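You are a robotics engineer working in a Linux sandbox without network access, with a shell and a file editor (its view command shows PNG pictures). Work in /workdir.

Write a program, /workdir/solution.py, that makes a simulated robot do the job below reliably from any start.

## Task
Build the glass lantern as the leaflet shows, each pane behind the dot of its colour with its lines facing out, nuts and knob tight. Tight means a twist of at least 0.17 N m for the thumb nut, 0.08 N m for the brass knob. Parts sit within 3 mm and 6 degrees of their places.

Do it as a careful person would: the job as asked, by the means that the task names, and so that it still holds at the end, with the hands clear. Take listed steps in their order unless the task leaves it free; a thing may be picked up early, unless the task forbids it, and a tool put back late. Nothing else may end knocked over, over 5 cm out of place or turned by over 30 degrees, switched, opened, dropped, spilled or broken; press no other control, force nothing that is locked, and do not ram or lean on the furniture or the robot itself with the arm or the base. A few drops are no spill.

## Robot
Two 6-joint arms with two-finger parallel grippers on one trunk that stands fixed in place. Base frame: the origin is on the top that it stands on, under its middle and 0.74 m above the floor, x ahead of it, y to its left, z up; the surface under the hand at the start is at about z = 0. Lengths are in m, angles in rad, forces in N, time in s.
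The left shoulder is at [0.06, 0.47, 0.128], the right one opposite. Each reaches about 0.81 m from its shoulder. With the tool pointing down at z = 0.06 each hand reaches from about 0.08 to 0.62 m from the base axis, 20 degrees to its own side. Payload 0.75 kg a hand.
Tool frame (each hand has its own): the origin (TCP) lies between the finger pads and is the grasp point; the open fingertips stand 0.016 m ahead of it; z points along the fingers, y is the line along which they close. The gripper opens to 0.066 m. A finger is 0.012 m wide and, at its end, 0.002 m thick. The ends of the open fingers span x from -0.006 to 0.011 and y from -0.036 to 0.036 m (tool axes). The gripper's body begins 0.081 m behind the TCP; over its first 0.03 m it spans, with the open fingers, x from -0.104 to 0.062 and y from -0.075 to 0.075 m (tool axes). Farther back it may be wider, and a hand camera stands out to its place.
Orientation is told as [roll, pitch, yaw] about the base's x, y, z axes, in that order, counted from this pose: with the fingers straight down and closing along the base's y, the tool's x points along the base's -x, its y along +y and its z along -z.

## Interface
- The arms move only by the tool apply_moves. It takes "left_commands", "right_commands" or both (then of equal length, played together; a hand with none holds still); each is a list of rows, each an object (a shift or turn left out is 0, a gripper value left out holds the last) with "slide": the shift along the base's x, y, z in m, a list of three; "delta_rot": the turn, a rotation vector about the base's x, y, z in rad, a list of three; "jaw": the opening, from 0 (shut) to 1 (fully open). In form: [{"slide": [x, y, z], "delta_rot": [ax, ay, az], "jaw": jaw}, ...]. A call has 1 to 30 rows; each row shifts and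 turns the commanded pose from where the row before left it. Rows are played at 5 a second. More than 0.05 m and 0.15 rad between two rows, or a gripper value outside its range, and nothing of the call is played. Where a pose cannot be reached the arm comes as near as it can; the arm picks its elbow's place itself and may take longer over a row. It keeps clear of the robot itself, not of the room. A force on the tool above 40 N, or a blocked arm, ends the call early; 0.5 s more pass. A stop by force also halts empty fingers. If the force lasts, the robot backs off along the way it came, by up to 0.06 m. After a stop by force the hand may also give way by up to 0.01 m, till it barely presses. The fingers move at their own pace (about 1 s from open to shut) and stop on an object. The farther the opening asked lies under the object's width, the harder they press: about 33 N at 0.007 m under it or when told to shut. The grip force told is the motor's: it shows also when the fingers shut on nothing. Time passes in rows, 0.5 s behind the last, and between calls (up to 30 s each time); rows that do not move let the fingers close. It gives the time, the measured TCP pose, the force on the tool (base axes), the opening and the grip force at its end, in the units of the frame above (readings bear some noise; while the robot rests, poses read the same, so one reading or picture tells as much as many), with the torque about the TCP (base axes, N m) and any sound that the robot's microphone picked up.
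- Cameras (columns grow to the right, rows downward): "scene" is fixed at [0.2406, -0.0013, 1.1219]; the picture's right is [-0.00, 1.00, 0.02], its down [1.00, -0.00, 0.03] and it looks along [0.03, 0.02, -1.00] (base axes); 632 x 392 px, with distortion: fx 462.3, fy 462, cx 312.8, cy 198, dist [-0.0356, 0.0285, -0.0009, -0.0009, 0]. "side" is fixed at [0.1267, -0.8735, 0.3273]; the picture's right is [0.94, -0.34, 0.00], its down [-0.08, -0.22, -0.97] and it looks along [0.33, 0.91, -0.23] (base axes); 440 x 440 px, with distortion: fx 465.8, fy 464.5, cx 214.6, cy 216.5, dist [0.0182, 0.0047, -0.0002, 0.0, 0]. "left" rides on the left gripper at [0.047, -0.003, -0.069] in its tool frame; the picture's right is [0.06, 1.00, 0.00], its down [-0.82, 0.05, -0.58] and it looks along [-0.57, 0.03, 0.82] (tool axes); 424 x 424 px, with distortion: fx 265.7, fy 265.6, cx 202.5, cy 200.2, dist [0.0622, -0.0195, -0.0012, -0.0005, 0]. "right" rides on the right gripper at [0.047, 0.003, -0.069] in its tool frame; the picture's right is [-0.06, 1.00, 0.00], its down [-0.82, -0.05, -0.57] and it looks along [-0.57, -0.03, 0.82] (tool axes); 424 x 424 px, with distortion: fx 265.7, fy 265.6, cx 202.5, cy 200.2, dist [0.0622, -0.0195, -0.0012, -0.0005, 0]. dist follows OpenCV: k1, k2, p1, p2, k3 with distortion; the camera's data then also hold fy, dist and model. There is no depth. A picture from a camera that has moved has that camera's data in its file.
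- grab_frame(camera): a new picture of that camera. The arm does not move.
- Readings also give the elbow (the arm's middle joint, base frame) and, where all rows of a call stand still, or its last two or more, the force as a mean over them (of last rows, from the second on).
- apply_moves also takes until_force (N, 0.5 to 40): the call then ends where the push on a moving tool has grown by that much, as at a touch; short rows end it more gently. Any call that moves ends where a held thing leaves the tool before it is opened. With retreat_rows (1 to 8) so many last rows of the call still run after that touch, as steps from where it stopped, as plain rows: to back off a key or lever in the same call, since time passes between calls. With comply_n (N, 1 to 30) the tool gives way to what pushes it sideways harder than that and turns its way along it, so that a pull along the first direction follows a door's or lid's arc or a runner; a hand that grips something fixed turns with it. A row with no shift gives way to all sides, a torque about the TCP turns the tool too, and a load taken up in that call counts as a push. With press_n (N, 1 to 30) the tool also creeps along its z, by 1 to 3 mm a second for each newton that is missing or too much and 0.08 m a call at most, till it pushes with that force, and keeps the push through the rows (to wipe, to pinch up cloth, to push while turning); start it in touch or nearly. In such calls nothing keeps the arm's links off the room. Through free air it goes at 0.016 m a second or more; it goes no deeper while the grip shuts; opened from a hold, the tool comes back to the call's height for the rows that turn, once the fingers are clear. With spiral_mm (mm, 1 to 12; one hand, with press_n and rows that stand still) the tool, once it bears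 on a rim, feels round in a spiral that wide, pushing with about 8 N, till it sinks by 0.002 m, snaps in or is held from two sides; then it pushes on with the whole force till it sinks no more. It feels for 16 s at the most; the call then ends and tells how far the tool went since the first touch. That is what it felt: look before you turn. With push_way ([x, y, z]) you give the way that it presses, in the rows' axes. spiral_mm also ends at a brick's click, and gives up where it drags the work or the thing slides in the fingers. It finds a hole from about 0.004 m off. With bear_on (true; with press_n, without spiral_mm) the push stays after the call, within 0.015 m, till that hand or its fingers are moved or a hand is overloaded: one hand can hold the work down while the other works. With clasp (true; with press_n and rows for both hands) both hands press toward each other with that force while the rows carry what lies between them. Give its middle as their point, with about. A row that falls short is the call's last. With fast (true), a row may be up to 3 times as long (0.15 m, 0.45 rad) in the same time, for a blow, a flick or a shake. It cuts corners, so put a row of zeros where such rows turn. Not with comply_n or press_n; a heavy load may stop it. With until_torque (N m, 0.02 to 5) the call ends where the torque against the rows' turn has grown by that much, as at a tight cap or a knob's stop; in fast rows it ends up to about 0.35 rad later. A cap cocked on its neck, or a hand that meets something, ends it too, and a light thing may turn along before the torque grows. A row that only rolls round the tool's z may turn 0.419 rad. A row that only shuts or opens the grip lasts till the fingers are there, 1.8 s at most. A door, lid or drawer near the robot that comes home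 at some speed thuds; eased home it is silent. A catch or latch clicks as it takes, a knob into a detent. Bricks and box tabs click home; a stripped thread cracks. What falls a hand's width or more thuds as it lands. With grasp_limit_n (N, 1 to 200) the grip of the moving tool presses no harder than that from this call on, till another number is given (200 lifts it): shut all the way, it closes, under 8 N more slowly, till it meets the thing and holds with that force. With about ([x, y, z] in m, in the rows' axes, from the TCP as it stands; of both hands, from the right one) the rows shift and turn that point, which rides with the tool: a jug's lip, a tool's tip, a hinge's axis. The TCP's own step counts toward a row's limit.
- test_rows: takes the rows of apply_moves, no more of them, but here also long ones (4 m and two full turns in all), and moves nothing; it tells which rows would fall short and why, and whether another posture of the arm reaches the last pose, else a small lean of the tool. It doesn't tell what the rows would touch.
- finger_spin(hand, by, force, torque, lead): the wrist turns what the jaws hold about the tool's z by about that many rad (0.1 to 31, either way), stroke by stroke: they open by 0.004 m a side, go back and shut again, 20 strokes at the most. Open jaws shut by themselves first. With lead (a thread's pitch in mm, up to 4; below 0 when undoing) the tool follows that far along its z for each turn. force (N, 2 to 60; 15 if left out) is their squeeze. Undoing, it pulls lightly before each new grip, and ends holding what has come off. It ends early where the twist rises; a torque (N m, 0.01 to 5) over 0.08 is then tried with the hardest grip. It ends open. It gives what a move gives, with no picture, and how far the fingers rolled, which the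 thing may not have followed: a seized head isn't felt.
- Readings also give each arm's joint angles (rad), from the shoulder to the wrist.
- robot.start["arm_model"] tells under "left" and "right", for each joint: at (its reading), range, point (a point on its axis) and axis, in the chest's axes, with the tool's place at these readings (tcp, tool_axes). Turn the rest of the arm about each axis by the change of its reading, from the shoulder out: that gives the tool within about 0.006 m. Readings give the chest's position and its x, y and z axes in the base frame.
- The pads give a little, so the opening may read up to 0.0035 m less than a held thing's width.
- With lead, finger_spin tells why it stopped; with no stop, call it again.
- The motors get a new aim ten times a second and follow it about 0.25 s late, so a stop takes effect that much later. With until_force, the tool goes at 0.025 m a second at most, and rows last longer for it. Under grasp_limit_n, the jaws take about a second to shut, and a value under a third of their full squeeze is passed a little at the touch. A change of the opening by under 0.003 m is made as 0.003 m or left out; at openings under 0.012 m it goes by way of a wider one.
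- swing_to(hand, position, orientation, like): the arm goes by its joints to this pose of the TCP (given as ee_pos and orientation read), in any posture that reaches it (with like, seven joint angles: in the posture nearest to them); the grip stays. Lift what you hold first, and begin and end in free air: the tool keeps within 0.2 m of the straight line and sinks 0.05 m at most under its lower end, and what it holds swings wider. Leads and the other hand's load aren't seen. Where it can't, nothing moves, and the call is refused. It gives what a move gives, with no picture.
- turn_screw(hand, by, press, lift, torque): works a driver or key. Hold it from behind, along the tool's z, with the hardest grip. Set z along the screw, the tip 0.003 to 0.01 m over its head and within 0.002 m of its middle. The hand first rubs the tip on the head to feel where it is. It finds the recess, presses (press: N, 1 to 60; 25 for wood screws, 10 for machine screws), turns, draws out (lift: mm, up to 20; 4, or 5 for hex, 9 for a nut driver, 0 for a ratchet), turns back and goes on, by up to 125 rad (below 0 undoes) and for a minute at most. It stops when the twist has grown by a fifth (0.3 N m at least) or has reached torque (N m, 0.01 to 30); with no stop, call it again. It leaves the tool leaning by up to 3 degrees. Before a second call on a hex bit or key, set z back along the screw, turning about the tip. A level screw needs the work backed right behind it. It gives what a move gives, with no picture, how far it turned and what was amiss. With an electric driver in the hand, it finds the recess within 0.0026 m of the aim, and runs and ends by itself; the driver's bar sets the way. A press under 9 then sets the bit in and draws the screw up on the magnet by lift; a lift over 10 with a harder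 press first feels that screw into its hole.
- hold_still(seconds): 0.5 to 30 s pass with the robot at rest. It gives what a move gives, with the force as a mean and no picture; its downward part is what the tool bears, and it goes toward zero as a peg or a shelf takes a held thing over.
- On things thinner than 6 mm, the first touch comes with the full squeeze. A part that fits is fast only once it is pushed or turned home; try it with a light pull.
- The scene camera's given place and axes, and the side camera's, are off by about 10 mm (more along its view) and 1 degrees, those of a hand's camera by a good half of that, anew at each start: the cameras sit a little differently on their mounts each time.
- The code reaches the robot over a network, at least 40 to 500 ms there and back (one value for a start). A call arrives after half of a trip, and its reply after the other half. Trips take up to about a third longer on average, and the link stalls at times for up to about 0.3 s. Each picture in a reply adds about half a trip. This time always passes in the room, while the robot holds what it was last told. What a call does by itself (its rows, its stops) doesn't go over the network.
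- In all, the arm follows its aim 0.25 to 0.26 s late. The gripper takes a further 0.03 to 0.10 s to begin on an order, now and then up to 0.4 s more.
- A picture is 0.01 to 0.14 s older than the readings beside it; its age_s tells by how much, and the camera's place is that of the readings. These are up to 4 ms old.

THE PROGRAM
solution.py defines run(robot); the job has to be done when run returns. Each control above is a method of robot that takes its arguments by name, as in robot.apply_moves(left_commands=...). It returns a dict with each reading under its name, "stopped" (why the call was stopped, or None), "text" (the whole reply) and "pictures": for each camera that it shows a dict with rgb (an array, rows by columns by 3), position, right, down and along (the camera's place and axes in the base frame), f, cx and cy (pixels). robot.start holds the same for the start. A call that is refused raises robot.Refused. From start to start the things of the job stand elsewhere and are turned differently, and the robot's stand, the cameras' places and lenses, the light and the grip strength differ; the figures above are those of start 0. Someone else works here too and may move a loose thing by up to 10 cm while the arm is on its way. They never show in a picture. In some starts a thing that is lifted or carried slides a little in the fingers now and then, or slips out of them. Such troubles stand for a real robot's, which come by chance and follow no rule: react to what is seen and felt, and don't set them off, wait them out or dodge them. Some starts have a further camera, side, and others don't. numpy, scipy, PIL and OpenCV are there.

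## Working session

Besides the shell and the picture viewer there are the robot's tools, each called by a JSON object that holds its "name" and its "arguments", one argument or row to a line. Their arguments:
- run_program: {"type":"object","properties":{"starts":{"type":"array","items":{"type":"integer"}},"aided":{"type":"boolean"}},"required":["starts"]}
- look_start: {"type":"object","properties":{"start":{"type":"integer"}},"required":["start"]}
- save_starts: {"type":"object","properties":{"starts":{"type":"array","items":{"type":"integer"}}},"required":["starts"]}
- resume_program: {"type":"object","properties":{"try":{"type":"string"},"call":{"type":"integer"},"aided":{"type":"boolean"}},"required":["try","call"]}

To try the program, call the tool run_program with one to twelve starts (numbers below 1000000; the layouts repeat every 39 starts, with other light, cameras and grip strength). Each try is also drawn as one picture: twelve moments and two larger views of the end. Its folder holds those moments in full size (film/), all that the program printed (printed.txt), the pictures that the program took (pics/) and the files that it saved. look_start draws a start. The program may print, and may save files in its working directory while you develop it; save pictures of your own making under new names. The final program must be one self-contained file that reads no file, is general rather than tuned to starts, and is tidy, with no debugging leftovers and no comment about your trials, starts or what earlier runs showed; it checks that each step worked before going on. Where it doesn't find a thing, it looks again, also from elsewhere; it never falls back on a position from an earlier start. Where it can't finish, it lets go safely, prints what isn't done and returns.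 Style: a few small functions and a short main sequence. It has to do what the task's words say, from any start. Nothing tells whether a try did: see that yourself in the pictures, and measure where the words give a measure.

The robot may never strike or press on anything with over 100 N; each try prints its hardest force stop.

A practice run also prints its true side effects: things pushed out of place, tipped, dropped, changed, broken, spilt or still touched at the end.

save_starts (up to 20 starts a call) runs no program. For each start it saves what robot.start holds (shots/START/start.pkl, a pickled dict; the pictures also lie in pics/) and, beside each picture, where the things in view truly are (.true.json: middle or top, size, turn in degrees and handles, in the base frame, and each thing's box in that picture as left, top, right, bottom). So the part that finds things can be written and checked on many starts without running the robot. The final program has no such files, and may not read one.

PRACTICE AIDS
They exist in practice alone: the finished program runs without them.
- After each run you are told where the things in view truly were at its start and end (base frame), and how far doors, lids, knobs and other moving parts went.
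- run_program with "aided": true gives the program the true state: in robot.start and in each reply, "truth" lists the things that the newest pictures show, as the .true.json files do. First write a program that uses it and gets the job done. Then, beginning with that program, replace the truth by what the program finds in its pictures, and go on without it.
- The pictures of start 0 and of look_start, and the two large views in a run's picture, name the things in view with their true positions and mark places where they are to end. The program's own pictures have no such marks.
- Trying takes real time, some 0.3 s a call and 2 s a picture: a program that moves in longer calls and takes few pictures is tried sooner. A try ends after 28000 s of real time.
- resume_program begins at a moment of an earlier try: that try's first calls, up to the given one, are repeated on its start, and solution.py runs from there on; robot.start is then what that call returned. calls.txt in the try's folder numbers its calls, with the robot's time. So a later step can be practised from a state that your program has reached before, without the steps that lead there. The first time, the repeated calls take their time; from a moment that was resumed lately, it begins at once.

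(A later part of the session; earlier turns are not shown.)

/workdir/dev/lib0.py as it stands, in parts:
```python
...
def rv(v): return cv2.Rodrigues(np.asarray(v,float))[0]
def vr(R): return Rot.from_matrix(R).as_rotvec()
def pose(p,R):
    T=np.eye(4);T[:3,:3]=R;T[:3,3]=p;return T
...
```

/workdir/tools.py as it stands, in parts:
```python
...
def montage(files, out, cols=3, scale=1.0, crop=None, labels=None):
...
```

{"name": "run_program", "arguments": {
  "starts": [0,5,6],
  "aided": true
}}

```text
start 0: the program ran to its end; ended at 162 s after 130 calls; force stops 0; side effects: none; picture: runs/007_start0/film.png
truly, at the start (base frame, m): slate lantern base middle [0.256, -0.02, 0.072], turned 170.0 degrees; grooved post middle [0.31, 0.352, 0.067], turned 8.0 degrees; grooved post middle [0.319, 0.288, 0.067], turned 8.0 degrees; grooved post middle [0.328, 0.224, 0.067], turned 8.0 degrees; grooved post middle [0.369, 0.361, 0.067], turned 8.0 degrees; grooved post middle [0.378, 0.297, 0.067], turned 8.0 degrees; grooved post middle [0.388, 0.232, 0.067], turned 8.0 degrees; red pane middle [0.263, -0.309, 0.062], turned -167.0 degrees; orange pane middle [0.235, -0.192, 0.062], turned -167.0 degrees; yellow pane middle [0.281, -0.386, 0.062], turned -167.0 degrees; green pane middle [0.244, -0.231, 0.062], turned -167.0 degrees; blue pane middle [0.272, -0.348, 0.062], turned -167.0 degrees; purple pane middle [0.254, -0.27, 0.062], turned -167.0 degrees; glass candle cup middle [0.416, -0.177, 0.016], turned -16.0 degrees; votive candle middle [0.399, -0.393, 0.025], turned 49.0 degrees; top ring middle [0.558, 0.368, 0.02], turned -112.0 degrees
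truly, at the end (base frame, m): slate lantern base middle [0.256, -0.02, 0.072], turned 170.0 degrees; grooved post middle [0.31, 0.352, 0.067], turned 8.0 degrees; grooved post middle [0.319, 0.288, 0.067], turned 8.0 degrees; grooved post middle [0.328, 0.224, 0.067], turned 8.0 degrees; grooved post middle [0.369, 0.361, 0.067], turned 8.0 degrees; grooved post middle [0.378, 0.297, 0.067], turned 8.0 degrees; grooved post middle [0.388, 0.232, 0.067], turned 8.0 degrees; red pane middle [0.263, -0.309, 0.062], turned -167.0 degrees; orange pane middle [0.235, -0.192, 0.062], turned -167.0 degrees; yellow pane middle [0.281, -0.386, 0.062], turned -167.0 degrees; green pane middle [0.244, -0.231, 0.062], turned -167.0 degrees; blue pane middle [0.272, -0.348, 0.062], turned -167.0 degrees; purple pane middle [0.254, -0.27, 0.062], turned -167.0 degrees; glass candle cup middle [0.416, -0.177, 0.016], turned -16.0 degrees; votive candle middle [0.399, -0.393, 0.025], turned 49.0 degrees; top ring middle [0.558, 0.368, 0.02], turned -112.0 degrees

start 5: the program ran to its end; ended at 159 s after 130 calls; force stops 0; side effects: none; picture: runs/007_start5/film.png
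truly, at the start (base frame, m): slate lantern base middle [0.2, 0.03, 0.072], turned -97.0 degrees; grooved post middle [0.25, 0.338, 0.067], turned 10.0 degrees; grooved post middle [0.261, 0.274, 0.067], turned 10.0 degrees; grooved post middle [0.272, 0.21, 0.067], turned 10.0 degrees; grooved post middle [0.309, 0.348, 0.067], turned 10.0 degrees; grooved post middle [0.32, 0.284, 0.067], turned 10.0 degrees; grooved post middle [0.331, 0.22, 0.067], turned 10.0 degrees; red pane middle [0.29, -0.295, 0.062], turned -180.0 degrees; orange pane middle [0.29, -0.175, 0.062], turned -180.0 degrees; yellow pane middle [0.29, -0.375, 0.062], turned -180.0 degrees; green pane middle [0.29, -0.215, 0.062], turned -180.0 degrees; blue pane middle [0.29, -0.335, 0.062], turned -180.0 degrees; purple pane middle [0.29, -0.255, 0.062], turned -180.0 degrees; glass candle cup middle [0.357, -0.066, 0.016], turned 75.0 degrees; votive candle middle [0.179, -0.119, 0.025], turned -13.0 degrees; top ring middle [0.577, 0.315, 0.02], turned -81.0 degrees
truly, at the end (base frame, m): slate lantern base middle [0.2, 0.03, 0.072], turned -97.0 degrees; grooved post middle [0.25, 0.338, 0.067], turned 10.0 degrees; grooved post middle [0.261, 0.274, 0.067], turned 10.0 degrees; grooved post middle [0.272, 0.21, 0.067], turned 10.0 degrees; grooved post middle [0.309, 0.348, 0.067], turned 10.0 degrees; grooved post middle [0.32, 0.284, 0.067], turned 10.0 degrees; grooved post middle [0.331, 0.22, 0.067], turned 10.0 degrees; red pane middle [0.29, -0.295, 0.062], turned -180.0 degrees; orange pane middle [0.29, -0.175, 0.062], turned -180.0 degrees; yellow pane middle [0.29, -0.375, 0.062], turned -180.0 degrees; green pane middle [0.29, -0.215, 0.062], turned -180.0 degrees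; blue pane middle [0.29, -0.335, 0.062], turned -180.0 degrees; purple pane middle [0.29, -0.255, 0.062], turned -180.0 degrees; glass candle cup middle [0.357, -0.066, 0.016], turned 75.0 degrees; votive candle middle [0.179, -0.119, 0.025], turned -13.0 degrees; top ring middle [0.577, 0.315, 0.02], turned -81.0 degrees

start 6: the program ran to its end; ended at 126 s after 130 calls; force stops 0; side effects: none; picture: runs/007_start6/film.png
truly, at the start (base frame, m): slate lantern base middle [0.414, 0.032, 0.072], turned -7.0 degrees; grooved post middle [0.308, 0.339, 0.067], turned -5.0 degrees; grooved post middle [0.302, 0.274, 0.067], turned -5.0 degrees; grooved post middle [0.296, 0.209, 0.067], turned -5.0 degrees; grooved post middle [0.368, 0.333, 0.067], turned -5.0 degrees; grooved post middle [0.361, 0.268, 0.067], turned -5.0 degrees; grooved post middle [0.355, 0.204, 0.067], turned -5.0 degrees; red pane middle [0.221, -0.311, 0.062], turned -162.0 degrees; orange pane middle [0.185, -0.197, 0.062], turned -162.0 degrees; yellow pane middle [0.246, -0.387, 0.062], turned -162.0 degrees; green pane middle [0.197, -0.235, 0.062], turned -162.0 degrees; blue pane middle [0.234, -0.349, 0.062], turned -162.0 degrees; purple pane middle [0.209, -0.273, 0.062], turned -162.0 degrees; glass candle cup middle [0.238, 0.064, 0.016], turned 9.0 degrees; votive candle middle [0.242, -0.088, 0.025], turned -114.0 degrees; top ring middle [0.531, 0.374, 0.02], turned -83.0 degrees
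truly, at the end (base frame, m): slate lantern base middle [0.414, 0.032, 0.072], turned -7.0 degrees; grooved post middle [0.308, 0.339, 0.067], turned -5.0 degrees; grooved post middle [0.302, 0.274, 0.067], turned -5.0 degrees; grooved post middle [0.296, 0.209, 0.067], turned -5.0 degrees; grooved post middle [0.368, 0.333, 0.067], turned -5.0 degrees; grooved post middle [0.361, 0.268, 0.067], turned -5.0 degrees; grooved post middle [0.355, 0.204, 0.067], turned -5.0 degrees; red pane middle [0.221, -0.311, 0.062], turned -162.0 degrees; orange pane middle [0.185, -0.197, 0.062], turned -162.0 degrees; yellow pane middle [0.246, -0.387, 0.062], turned -162.0 degrees; green pane middle [0.197, -0.235, 0.062], turned -162.0 degrees; blue pane middle [0.234, -0.349, 0.062], turned -162.0 degrees; purple pane middle [0.209, -0.273, 0.062], turned -162.0 degrees; glass candle cup middle [0.238, 0.064, 0.016], turned 9.0 degrees; votive candle middle [0.242, -0.088, 0.025], turned -114.0 degrees; top ring middle [0.531, 0.374, 0.02], turned -83.0 degrees
```

```bash
cd /workdir; python3 - <<'EOF'
from tools import *
D=pickle.load(open(f'runs/007_start0/log.pkl','rb'))['log']
P=[e for e in D if e['kind']=='pic']
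bgr=lambda e:e['pic']['rgb'][...,::-1]
print(P[1]['truth'][0])
montage([bgr(e) for e in P if e['tag']=='post']+[bgr(e) for e in P if e['tag']=='ring'][:2],'tmp/m1.png',3,1.45)
montage([bgr(e) for e in P if e['tag']=='base'][::4][:10],'tmp/m2.png',5,0.9)
EOF
```

```text
{'name': 'slate lantern base', 'centre': [0.256, -0.02, 0.072], 'size': [0.19, 0.19, 0.143], 'yaw': 170.0, 'tilt': 0, 'foot_top_z': [0.0, 0.143]}
```

View /workdir/tmp/m1.png

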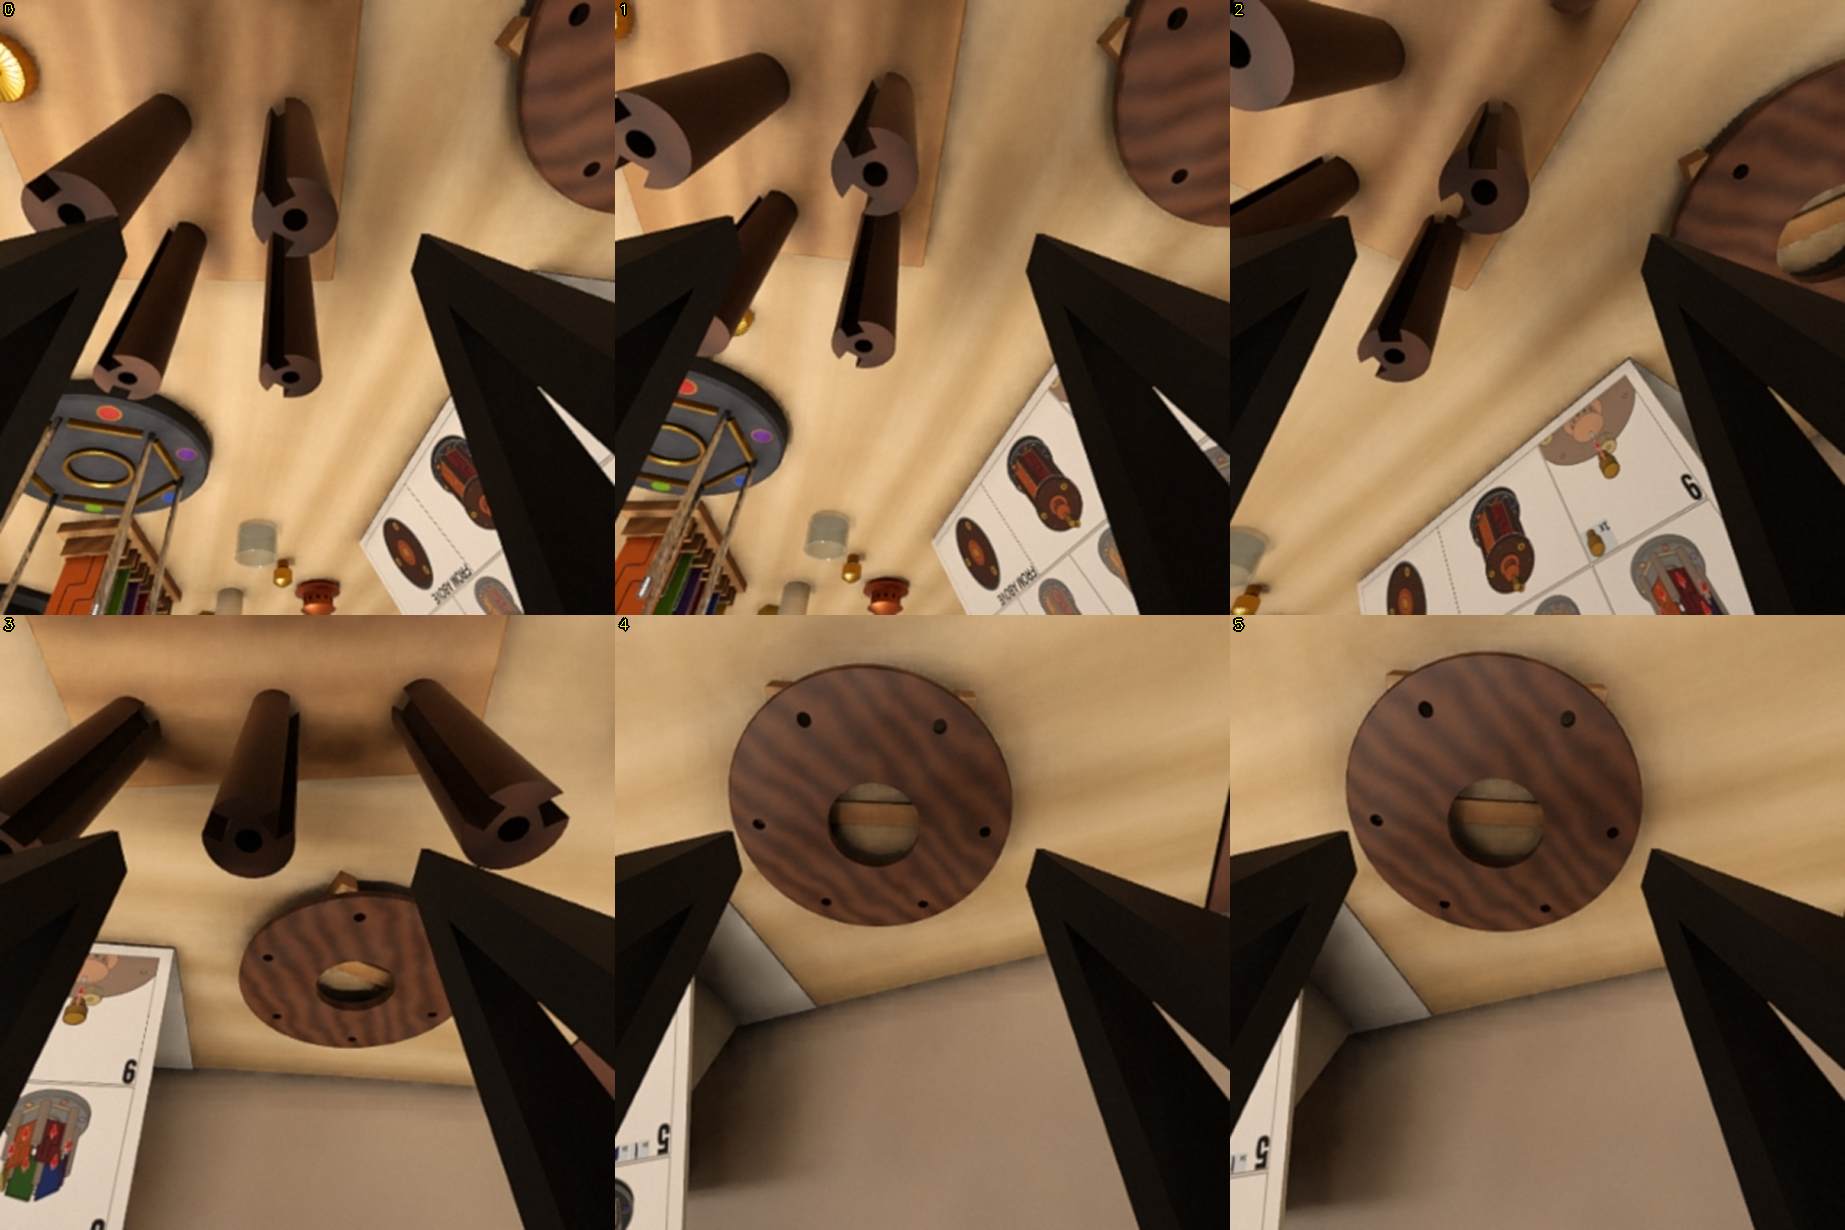

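View /workdir/tmp/m2.png

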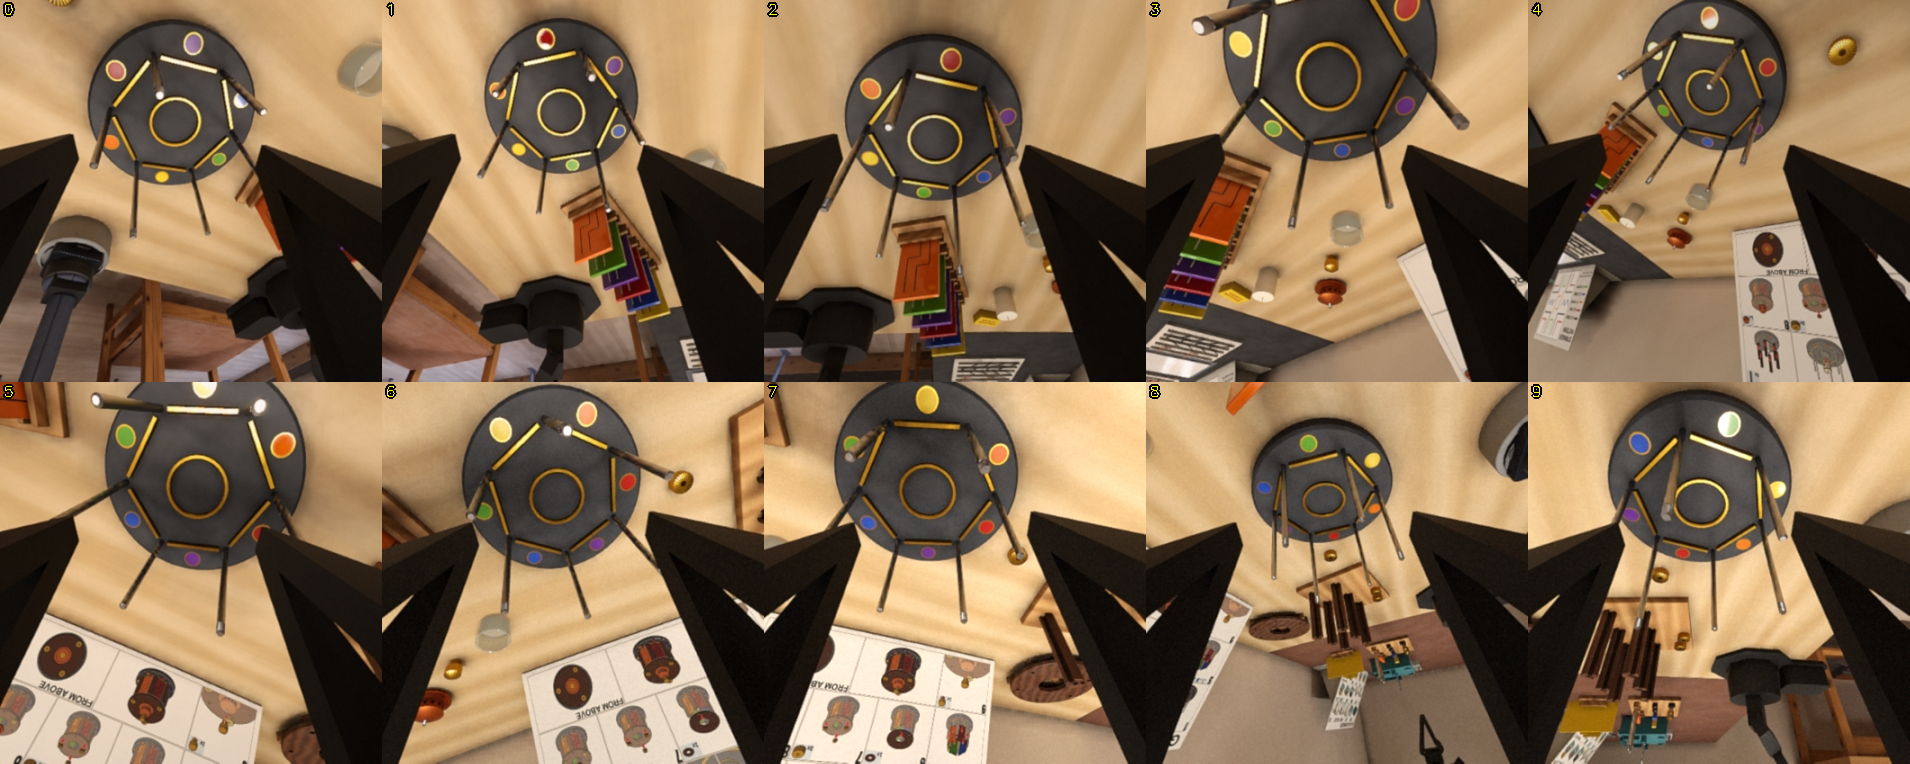

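```bash
cd /workdir; python3 - <<'EOF'
from tools import *
D=pickle.load(open(f'runs/007_start0/log.pkl','rb'))['log']
P=[e for e in D if e['kind']=='pic']
bgr=lambda e:e['pic']['rgb'][...,::-1]
B=[e for e in P if e['tag']=='base']
def g(im): return (255*(im/255.)**0.6).astype(np.uint8)
a=cv2.resize(g(bgr(B[12]))[0:270,70:380],None,fx=3,fy=3,interpolation=cv2.INTER_CUBIC)
b=cv2.resize(g(bgr([e for e in P if e['tag']=='post'][0]))[255:424,0:190],None,fx=4.8,fy=4.8,interpolation=cv2.INTER_CUBIC)
montage([a,b],'tmp/m1.png',2)
EOF
```

```text
(no output)
```

View /workdir/tmp/m1.png

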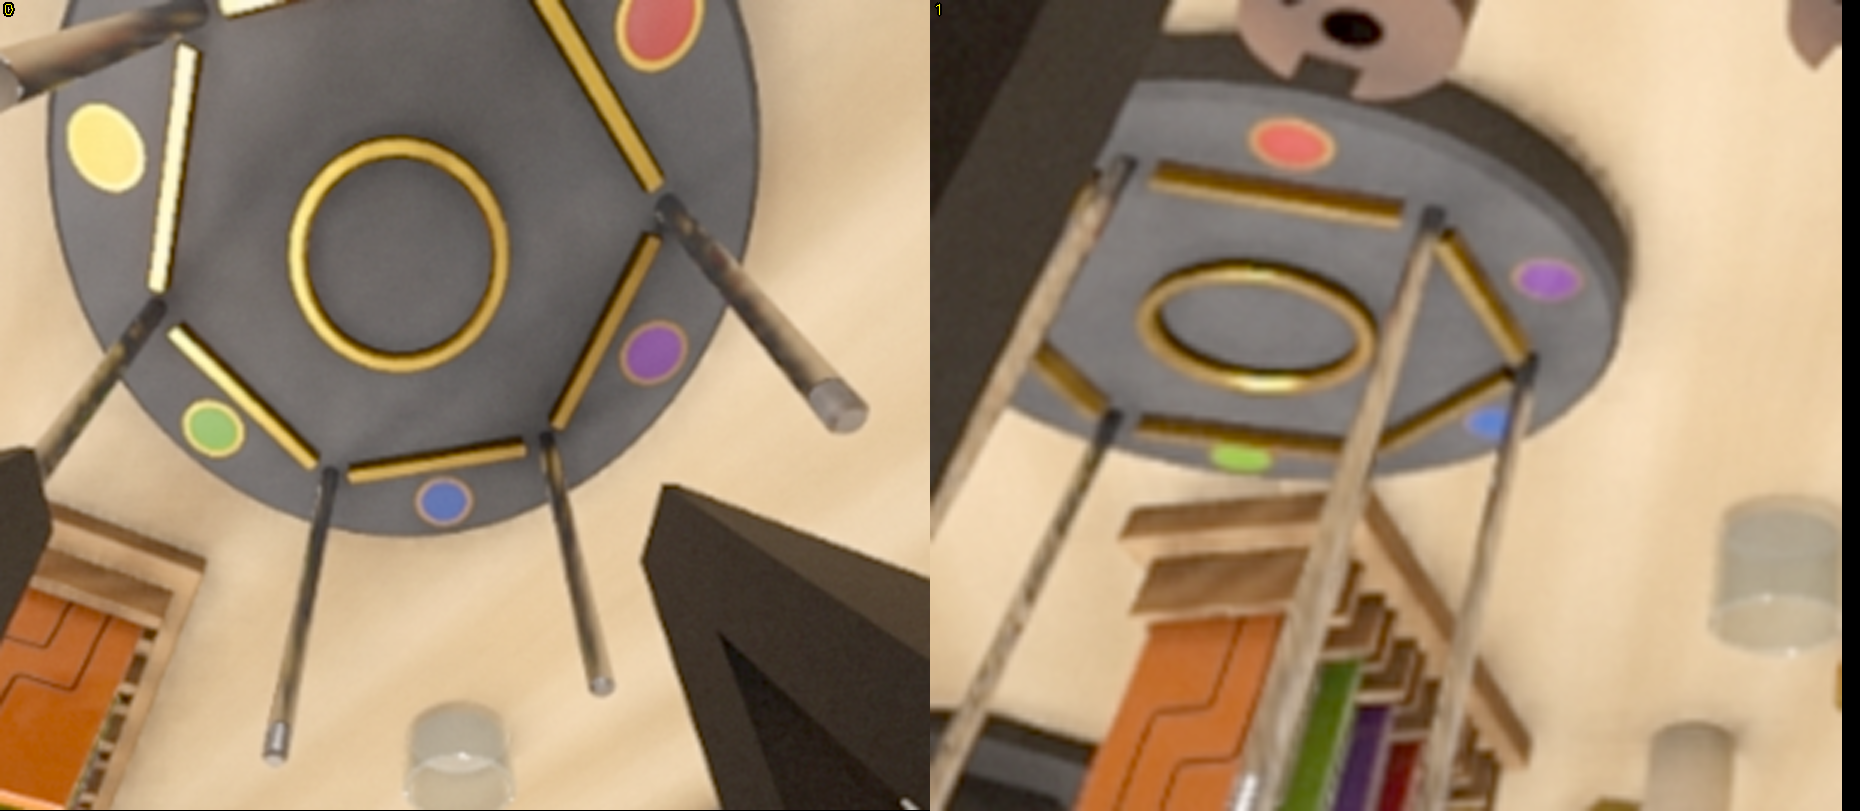

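```bash
cd /workdir; cat > dev/vis0.py <<'EOF'
import numpy as np, cv2, pickle
from dev.lib0 import *
from scipy.ndimage import map_coordinates
class View:
    def __init__(s,p):
        s.rgb=p['rgb'];s.f=np.array([p['f'],p.get('fy',p['f'])]);s.c=np.array([p['cx'],p['cy']]);s.d=np.array(p.get('dist',[0]*5),float)
        s.T=pose(p['position'],Rot.from_matrix(np.array([p['right'],p['down'],p['along']]).T).as_matrix())
        s.im=s.rgb.astype(np.float32)
        s.V=s.im.max(2)
    def proj(s,P):
        x,y=P[...,0]/P[...,2],P[...,1]/P[...,2];r=np.minimum(x*x+y*y,2);k1,k2,p1,p2,k3=s.d
        g=1+r*(k1+r*(k2+r*k3))
        return np.stack([x*g+2*p1*x*y+p2*(r+2*x*x),y*g+p1*(r+2*y*y)+2*p2*x*y],-1)*s.f+s.c
    def ray(s,uv):
        K=np.array([[s.f[0],0,s.c[0]],[0,s.f[1],s.c[1]],[0,0,1]])
        n=cv2.undistortPoints(np.array(uv,float).reshape(-1,1,2),K,s.d).reshape(-1,2)
        return np.c_[n,np.ones(len(n))]
def tr(T,P): return P@T[:3,:3].T+T[:3,3]
def inv(T): return np.linalg.inv(T)
def ex(x): return pose(x[:3],rv(x[3:6]))
def lg(T): return np.r_[T[:3,3],vr(T[:3,:3])]
def samp(im,uv):
    return cv2.remap(im,uv[...,0].astype(np.float32),uv[...,1].astype(np.float32),cv2.INTER_CUBIC,borderMode=cv2.BORDER_REPLICATE)
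def circle(c,r,n,sign,tag=0):
    a=(np.arange(n)+.5)*2*np.pi/n;u=np.c_[np.cos(a),np.sin(a),0*a]
    return np.c_[np.array(c)+r*u,np.c_[-u[:,1],u[:,0],0*a],u,np.full(n,sign),np.full(n,tag)]
def line(a,b,out,n,sign,tag=0):
    a,b=np.array(a,float),np.array(b,float);t=((np.arange(n)+.5)/n)[:,None]
    return np.c_[a+t*(b-a),np.tile((b-a)/np.linalg.norm(b-a),(n,1)),np.tile(out,(n,1)),np.full(n,sign),np.full(n,tag)]
def sides(c,r,z0,z1,eye,n,sign,tag=0):
    d=eye[:2]-np.array(c[:2]);a=np.arctan2(d[1],d[0]);b=np.arccos(min(1,r/np.linalg.norm(d)))
    L=[]
    for e in (a+b,a-b):
        u=np.array([np.cos(e),np.sin(e),0]);p=np.r_[c[:2],0]+r*u
        L.append(line(p+[0,0,z0],p+[0,0,z1],u,n,sign,tag))
    return np.vstack(L)
def normals(v,T,M):
    uv=v.proj(tr(T,M[:,:3]));t=v.proj(tr(T,M[:,:3]+1e-4*M[:,3:6]))-uv;o=v.proj(tr(T,M[:,:3]+1e-4*M[:,6:9]))-uv
    n=np.c_[t[:,1],-t[:,0]];n/=np.linalg.norm(n,axis=1)[:,None]+1e-12
    return uv,n*np.where((n*o).sum(1)<0,-1,1)[:,None]
def edges(v,uv,n,sign,rng,im=None):
    s=np.arange(-rng-1,rng+1.01,.5);t=np.c_[-n[:,1],n[:,0]]
    im=v.V if im is None else im
    prof=sum(samp(im,uv[:,None]+s[None,:,None]*n[:,None]+k*t[:,None]) for k in(-1,0,1))/3
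    g=prof[:,2:]-prof[:,:-2];s=s[1:-1]
    g=np.where(sign[:,None]==0,np.abs(g),g*sign[:,None])
    peak=(g[:,1:-1]>=g[:,:-2])&(g[:,1:-1]>g[:,2:])
    sc=np.where(peak,np.minimum(g[:,1:-1],25)*np.exp(-.5*(s[1:-1]/(rng*.7))**2),-1)
    i=sc.argmax(1)+1;k=np.arange(len(i));a,b,c=g[k,i-1],g[k,i],g[k,i+1]
    off=s[i]+.25*(a-c)/np.minimum(a-2*b+c,-1e-6)
    ok=(sc.max(1)>0)&(b>4)
    return np.where(ok,off,0),np.where(ok,np.minimum(b/20,1),0)
def fingermask(v):
    dark=(cv2.GaussianBlur(v.V,(0,0),1.5)<62).astype(np.uint8)
    m=np.zeros_like(dark)
    for poly in ([(0,150),(60,135),(112,135),(118,200),(60,424),(0,424)],[(424,170),(340,135),(282,135),(275,200),(360,424),(424,424)]):cv2.fillPoly(m,[np.array(poly)],1)
    return cv2.dilate(m&dark,np.ones((7,7),np.uint8))
def visible(v,uv,mask):
    h,w=v.V.shape;ok=(uv[:,0]>3)&(uv[:,0]<w-4)&(uv[:,1]>3)&(uv[:,1]<h-4)
    ij=np.clip(uv.round().astype(int),0,[w-1,h-1])
    return ok&(mask[ij[:,1],ij[:,0]]==0)
def draw(v,T,M,im=None,sc=3,col=(0,255,0)):
    if im is None: im=cv2.resize((255*(v.rgb[...,::-1]/255.)**.7).astype(np.uint8),None,fx=sc,fy=sc,interpolation=cv2.INTER_CUBIC)
    for p in v.proj(tr(T,M[:,:3])):
        if np.all(np.abs(p)<2000):cv2.circle(im,tuple(int(x) for x in ((p+.5)*sc-.5)*16),16,col,-1,cv2.LINE_AA,4)
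    return im
def search(v,T,M,rad,mask,im=None):
    uv,n=normals(v,T,M);G=cv2.GaussianBlur(v.V if im is None else im,(0,0),1.5)
    gx,gy=cv2.Sobel(G,cv2.CV_32F,1,0),cv2.Sobel(G,cv2.CV_32F,0,1);m=np.hypot(gx,gy)+40;gx,gy=gx/m*(mask==0),gy/m*(mask==0)
    p=3*rad;gx,gy=np.pad(gx,p),np.pad(gy,p);S=np.zeros((2*rad+1,)*2);h,w=gx.shape
    for (x,y),nn,sg in zip(uv.round().astype(int)+p,n,M[:,9]):
        if x<rad or y<rad or x>=w-rad-1 or y>=h-rad-1:continue
        d=gx[y-rad:y+rad+1,x-rad:x+rad+1]*nn[0]+gy[y-rad:y+rad+1,x-rad:x+rad+1]*nn[1]
        S+=d*sg if sg else 0.5*np.abs(d)
    y,x=np.unravel_index(S.argmax(),S.shape);c=uv.mean(0);a,b=v.ray([c,c+[x-rad,y-rad]])
    w=np.cross(a/np.linalg.norm(a),b/np.linalg.norm(b))
    return pose([0,0,0],rv(w))@T,S.max()/len(M)
def fit(v,T,model,mask,rngs=(8,6,4,3,2,2),sig=(.02,.02,.02,.1,.1,.1),im=None):
    x=np.zeros(6);T0=T
    for rng in rngs:
        T=T0@ex(x);M=model(inv(T)[:3,3]);uv,n=normals(v,T,M);k=visible(v,uv,mask);M,uv,n=M[k],uv[k],n[k]
        off,w=edges(v,uv,n,M[:,9],rng,im);e=uv+off[:,None]*n
        res=lambda x:((v.proj(tr(T0@ex(x),M[:,:3]))-e)*n).sum(1)
        for it in range(4):
            r=res(x);J=np.array([(res(x+d)-r)/1e-6 for d in np.eye(6)*1e-6]).T
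            W=w/(1+(r/(rng*.25))**2)**2/.5**2;Pi=np.diag(1/np.array(sig)**2)
            x=x-np.linalg.solve(J.T@(J*W[:,None])+Pi,J.T@(W*r)+Pi@x)
    return T0@ex(x),dict(M=M,k=k,e=e,n=n,w=w,r=res(x))
EOF
cat > dev/cal1.py <<'EOF'
from dev.vis0 import *
from tools import montage
DIM=dict(h=.018,ch=.002,rd=.078,dr=.0095,rail=.055,rw=.0018,rh=.004,tR=.0275,tr=.002,rod=.070,rr=.003,zl=.143,zs=.132,R=.095)
def u(a):return np.array([np.cos(a),np.sin(a),0])
Z=np.array([0,0,1.])
def base_model(eye,D=DIM,rods=True):
    h=D['h'];L=[]
    c=circle([0,0,h-D['ch']],D['R'],90,1,0);near=(c[:,6:9]*(eye-c[:,:3])).sum(1)>0
    c[near,2]=0;c[near,10]=7;L.append(c)
    for k in range(6):
        a=k*np.pi/3;L.append(circle(u(a)*D['rd']+h*Z,D['dr'],14,-1,1))
        t=u(a+np.pi/2)
        for s in(1,-1):
            p=u(a)*(D['rail']+s*D['rw'])+(h+D['rh'])*Z
            L.append(line(p-t*.026,p+t*.026,s*u(a),8,-1,2))
        if rods:
            p=u(a+np.pi/6)*D['rod'];top=D['zl'] if k%2 else D['zs']
            L.append(sides(p,D['rr'],h+.005,top-.002,eye,12,0,4))
            c=circle(p+top*Z,D['rr'],12,0,5+k%2);L.append(c)
    for s in(1,-1):
        c=circle([0,0,h+D['tr']],D['tR']+s*D['tr'],24,-1,3);c[:,6:9]*=s;L.append(c)
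    return np.vstack(L)
if __name__=='__main__':
    out=[];ims=[]
    for st in (0,5,6):
        G=pickle.load(open(f'runs/007_start{st}/log.pkl','rb'))
        t=G['start']['truth'][0];assert 'base' in t['name']
        B=pose(np.array(t['centre'])*[1,1,0],rv([0,0,np.radians(t['yaw']-90)]))
        for i,e in enumerate(e for e in G['log'] if e['kind']=='pic' and e['tag']=='base'):
            v=View(e['pic']);T=inv(v.T)@B;m=fingermask(v)
            T1,s=search(v,T,base_model(inv(T)[:3,3],rods=False),45,m)
            T2,I=fit(v,T1,lambda eye:base_model(eye,rods=False),m)
            out.append(dict(st=st,e=e,T=T2,B=B))
            if i%11==1:
                ims.append(draw(v,T2,base_model(inv(T2)[:3,3]),sc=2.2)[:620,150:780])
                print(st,e['h'],round(s,2),lg(inv(v.T)@B@inv(T2))*[1e3,1e3,1e3,57.3,57.3,57.3],np.median(np.abs(I['r'])))
    pickle.dump(out,open('tmp/cal1.pkl','wb'));montage(ims[:6],'tmp/m1.png',3)
EOF
python3 -m dev.cal1
```

```text
0 left 0.17 [-5.7757  4.9649 -6.0693 -0.7961  4.9563  3.0682] 0.30075069003094923
0 left 0.14 [-1.884  -8.1863  7.8392 -3.371  -0.8228  2.2064] 0.1519662942079389
0 right 0.35 [-1.1721 -5.5545  2.9326 -0.5828  3.2516 -1.0655] 0.20224091631889357
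0 right 0.27 [ 0.699   1.2289  5.8694 -0.4544  1.0726 -3.1769] 0.18508895499950134
5 left 0.42 [ 2.3374 -4.1471 -5.8832 -2.3147 -0.4801  0.8425] 0.20045720465709102
5 left 0.42 [ 6.9267 -3.7535 -7.     -0.419  -3.2123 -0.2035] 0.17189474230571247
5 right 0.3 [ 3.2522 -7.4398 -5.1881 -3.2174  3.585  -3.4112] 0.19023048887525432
5 right 0.2 [ -7.7443  -6.2247 -11.3901  -5.1567   1.8937  -1.2149] 0.13627185427302016
6 left 0.29 [ 3.8616  0.2673 -6.6352 -4.0242  3.3006 -2.0383] 0.24019165097882594
6 left 0.24 [ 6.2727  2.3403 -7.5563  0.3401 -0.3426 -5.8893] 0.18193989557751494
6 right 0.24 [-6.9129 -6.1223 17.63    0.7338 -0.2015 -1.9296] 0.21818101682424218
6 right 0.29 [-3.0854 -8.637  13.9226  2.3069  1.1658 -0.6562] 0.15024086359433453
```

View /workdir/tmp/m1.png

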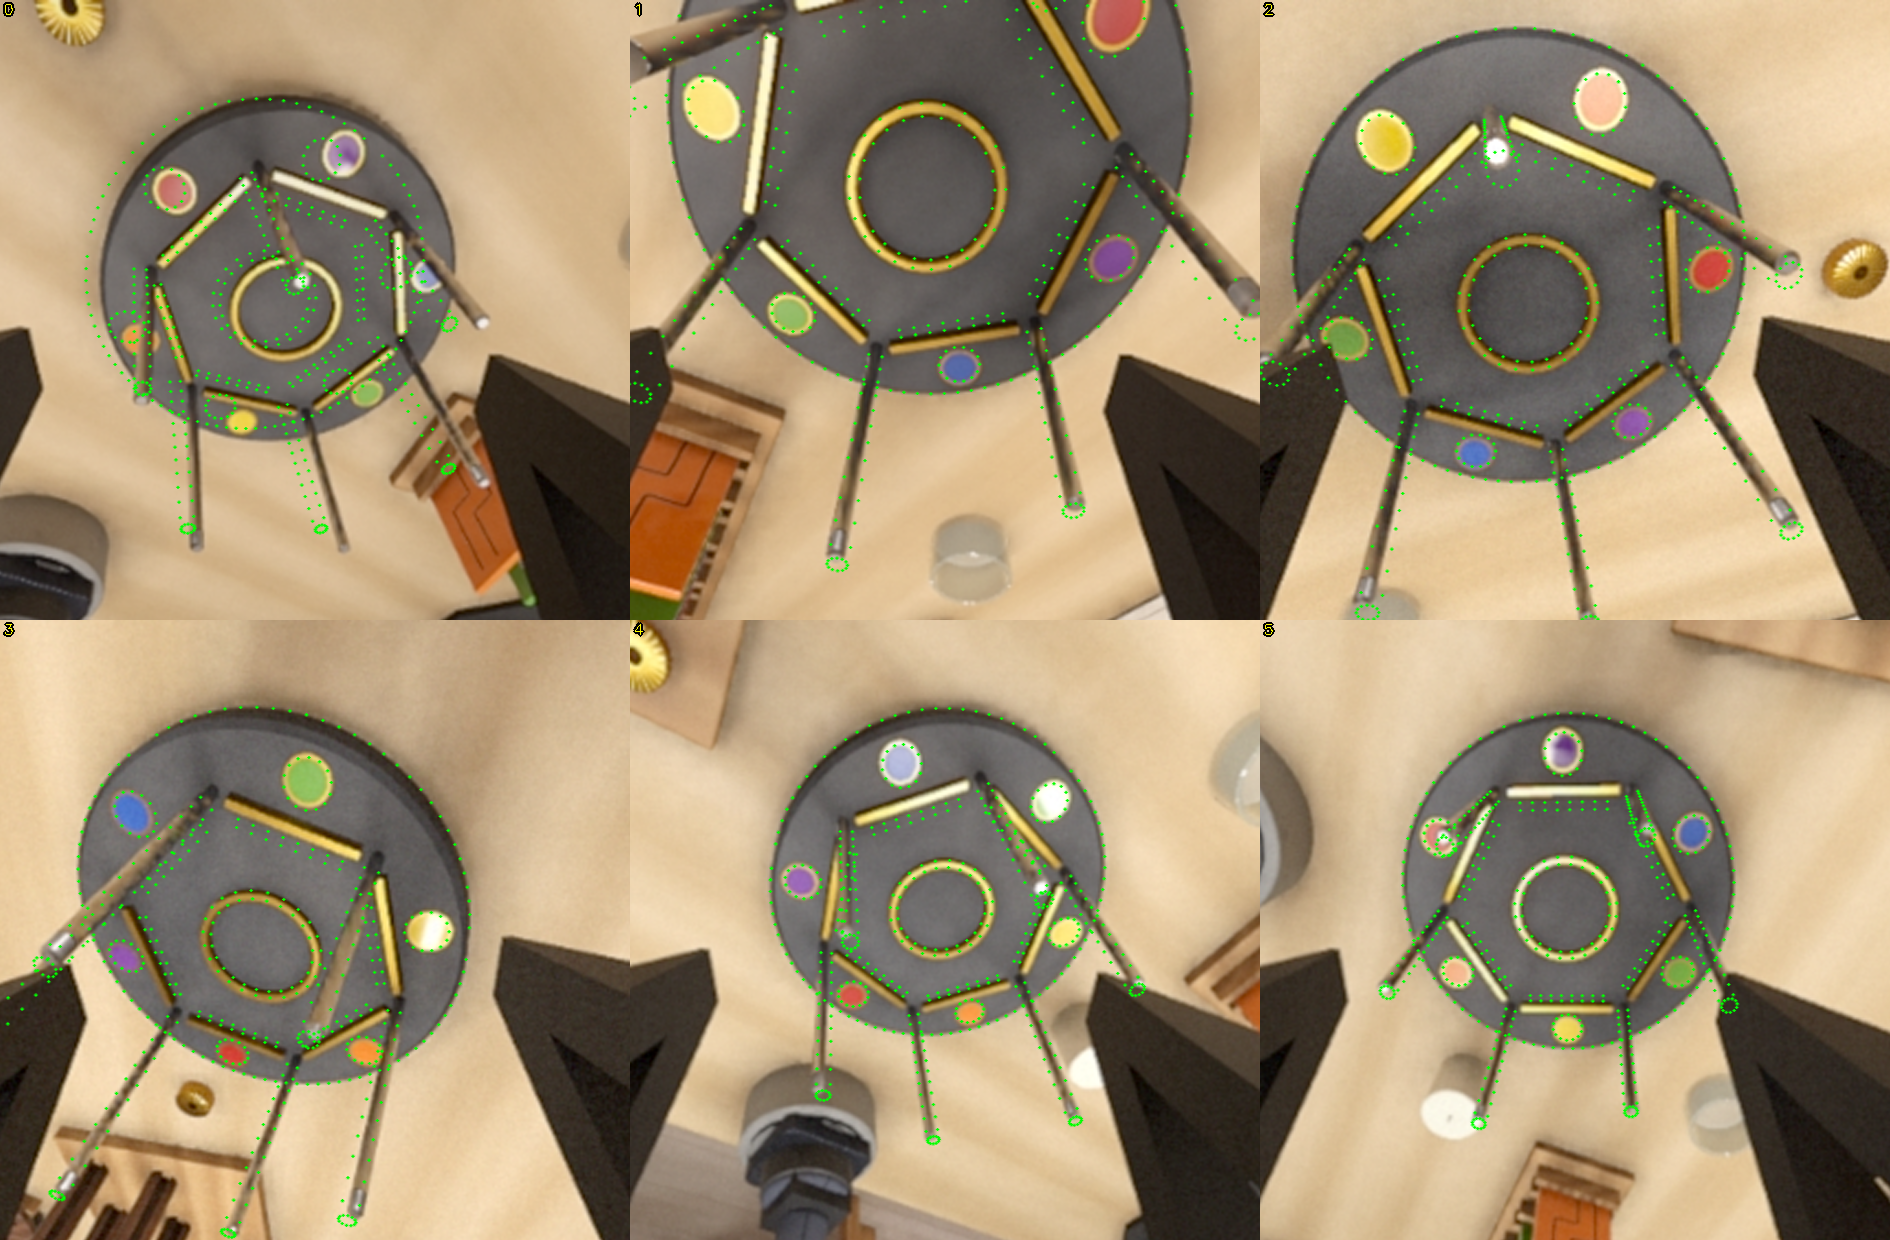

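```bash
cd /workdir; cat > dev/cal2.py <<'EOF'
from dev.cal1 import *
import dev.cal1 as C
out=pickle.load(open('tmp/cal1.pkl','rb'))
DIM.update(rail=.0606,zl=.140,zs=.131,rr=.0028,tR=.028)
keys=[k for k in DIM if k!='R']
for o in out:
    v=o['v']=View(o['e']['pic']);o['m']=fingermask(v);T=inv(v.T)@o['B']
    T1,s=search(v,T,base_model(inv(T)[:3,3],rods=False),45,o['m'])
    o['T'],I=fit(v,T1,lambda eye:base_model(eye,rods=False),o['m'],rngs=(12,8,6,4,3,2))
for rnd in range(5):
    H=np.zeros((len(keys),)*2);g=np.zeros(len(keys));st=[]
    for o in out:
        v=o['v'];o['T'],I=fit(v,o['T'],base_model,o['m'],rngs=(3,2))
        eye=inv(o['T'])[:3,3]
        def res(x,D):
            M=base_model(eye,D)[I['k']]
            return ((v.proj(tr(o['T']@ex(x),M[:,:3]))-I['e'])*I['n']).sum(1)
        r=res(np.zeros(6),DIM);W=I['w']/(1+(r/.5)**2)**2
        o['q']=np.mean((np.abs(r)<.5)&(I['w']>0))
        if o['q']<.4:continue
        A=np.array([(res(d,DIM)-r)/1e-6 for d in np.eye(6)*1e-6]).T
        B=np.array([(res(np.zeros(6),{**DIM,k:DIM[k]+1e-6})-r)/1e-6 for k in keys]).T
        AA=np.linalg.inv(A.T@(A*W[:,None]));AB=A.T@(B*W[:,None])
        H+=B.T@(B*W[:,None])-AB.T@AA@AB;g+=B.T@(W*r)-AB.T@AA@(A.T@(W*r))
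        st.append(np.c_[I['M'][:,10],r,I['w']])
    d=-np.linalg.solve(H+np.eye(len(keys))*1e4,g)
    for k,x in zip(keys,d):DIM[k]+=x*1.3
    print({k:round(float(x)*1e3,2) for k,x in DIM.items()})
st=np.vstack(st)
for t in range(8):
    k=(st[:,0]==t)&(st[:,2]>0);print(t,k.sum(),(st[:,0]==t).sum(),np.percentile(st[k,1],[10,25,50,75,90]))
print(np.sort([o['q'] for o in out])[:20])
pickle.dump([dict(st=o['st'],e=o['e'],T=o['T'],B=o['B'],q=o['q']) for o in out],open('tmp/cal2.pkl','wb'))
montage([draw(o['v'],o['T'],base_model(inv(o['T'])[:3,3]),sc=3)[:800,200:1130] for o in (out[12],out[56])],'tmp/m1.png',2)
EOF
time python3 -m dev.cal2
```

```text
{'h': 17.37, 'ch': 2.67, 'rd': 78.2, 'dr': 9.46, 'rail': 60.89, 'rw': 1.83, 'rh': 4.09, 'tR': 28.06, 'tr': 2.02, 'rod': 70.28, 'rr': 2.75, 'zl': 139.08, 'zs': 130.12, 'R': 95.0}
{'h': 17.09, 'ch': 3.52, 'rd': 78.39, 'dr': 9.44, 'rail': 61.08, 'rw': 1.84, 'rh': 4.27, 'tR': 28.1, 'tr': 2.04, 'rod': 70.52, 'rr': 2.72, 'zl': 138.4, 'zs': 129.39, 'R': 95.0}
{'h': 17.08, 'ch': 4.09, 'rd': 78.65, 'dr': 9.46, 'rail': 61.31, 'rw': 1.85, 'rh': 4.42, 'tR': 28.16, 'tr': 2.05, 'rod': 70.81, 'rr': 2.7, 'zl': 138.07, 'zs': 128.93, 'R': 95.0}
{'h': 17.6, 'ch': 3.93, 'rd': 79.02, 'dr': 9.51, 'rail': 61.6, 'rw': 1.85, 'rh': 4.47, 'tR': 28.23, 'tr': 2.07, 'rod': 71.13, 'rr': 2.71, 'zl': 138.4, 'zs': 129.02, 'R': 95.0}
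{'h': 17.95, 'ch': 3.67, 'rd': 79.21, 'dr': 9.56, 'rail': 61.74, 'rw': 1.85, 'rh': 4.45, 'tR': 28.27, 'tr': 2.1, 'rod': 71.3, 'rr': 2.74, 'zl': 138.71, 'zs': 129.03, 'R': 95.0}
0 8440 8606 [-0.1672 -0.0698  0.0166  0.1086  0.2262]
1 10531 10807 [-0.312  -0.1498  0.0242  0.4354  1.014 ]
2 12241 12538 [-0.2459 -0.1292 -0.0119  0.1125  0.2516]
3 6142 6288 [-0.7291 -0.2798  0.2083  0.8463  1.5443]
4 17411 17777 [-0.5854 -0.2499  0.0372  0.3928  0.9316]
5 3985 4097 [-0.9274 -0.4304  0.0669  0.6063  1.3225]
6 3902 4043 [-1.0055 -0.4573 -0.0277  0.4264  1.1618]
7 2534 2535 [-0.0911 -0.0174  0.0498  0.121   0.1917]
[0.3988 0.4852 0.5315 0.5337 0.5348 0.5764 0.5953 0.5959 0.6169 0.6197 0.6291 0.6442 0.6457 0.6469 0.6474 0.6474 0.6507 0.6511 0.6512 0.6536]
real	0m37.988s
user	0m35.934s
sys	0m0.731s
```

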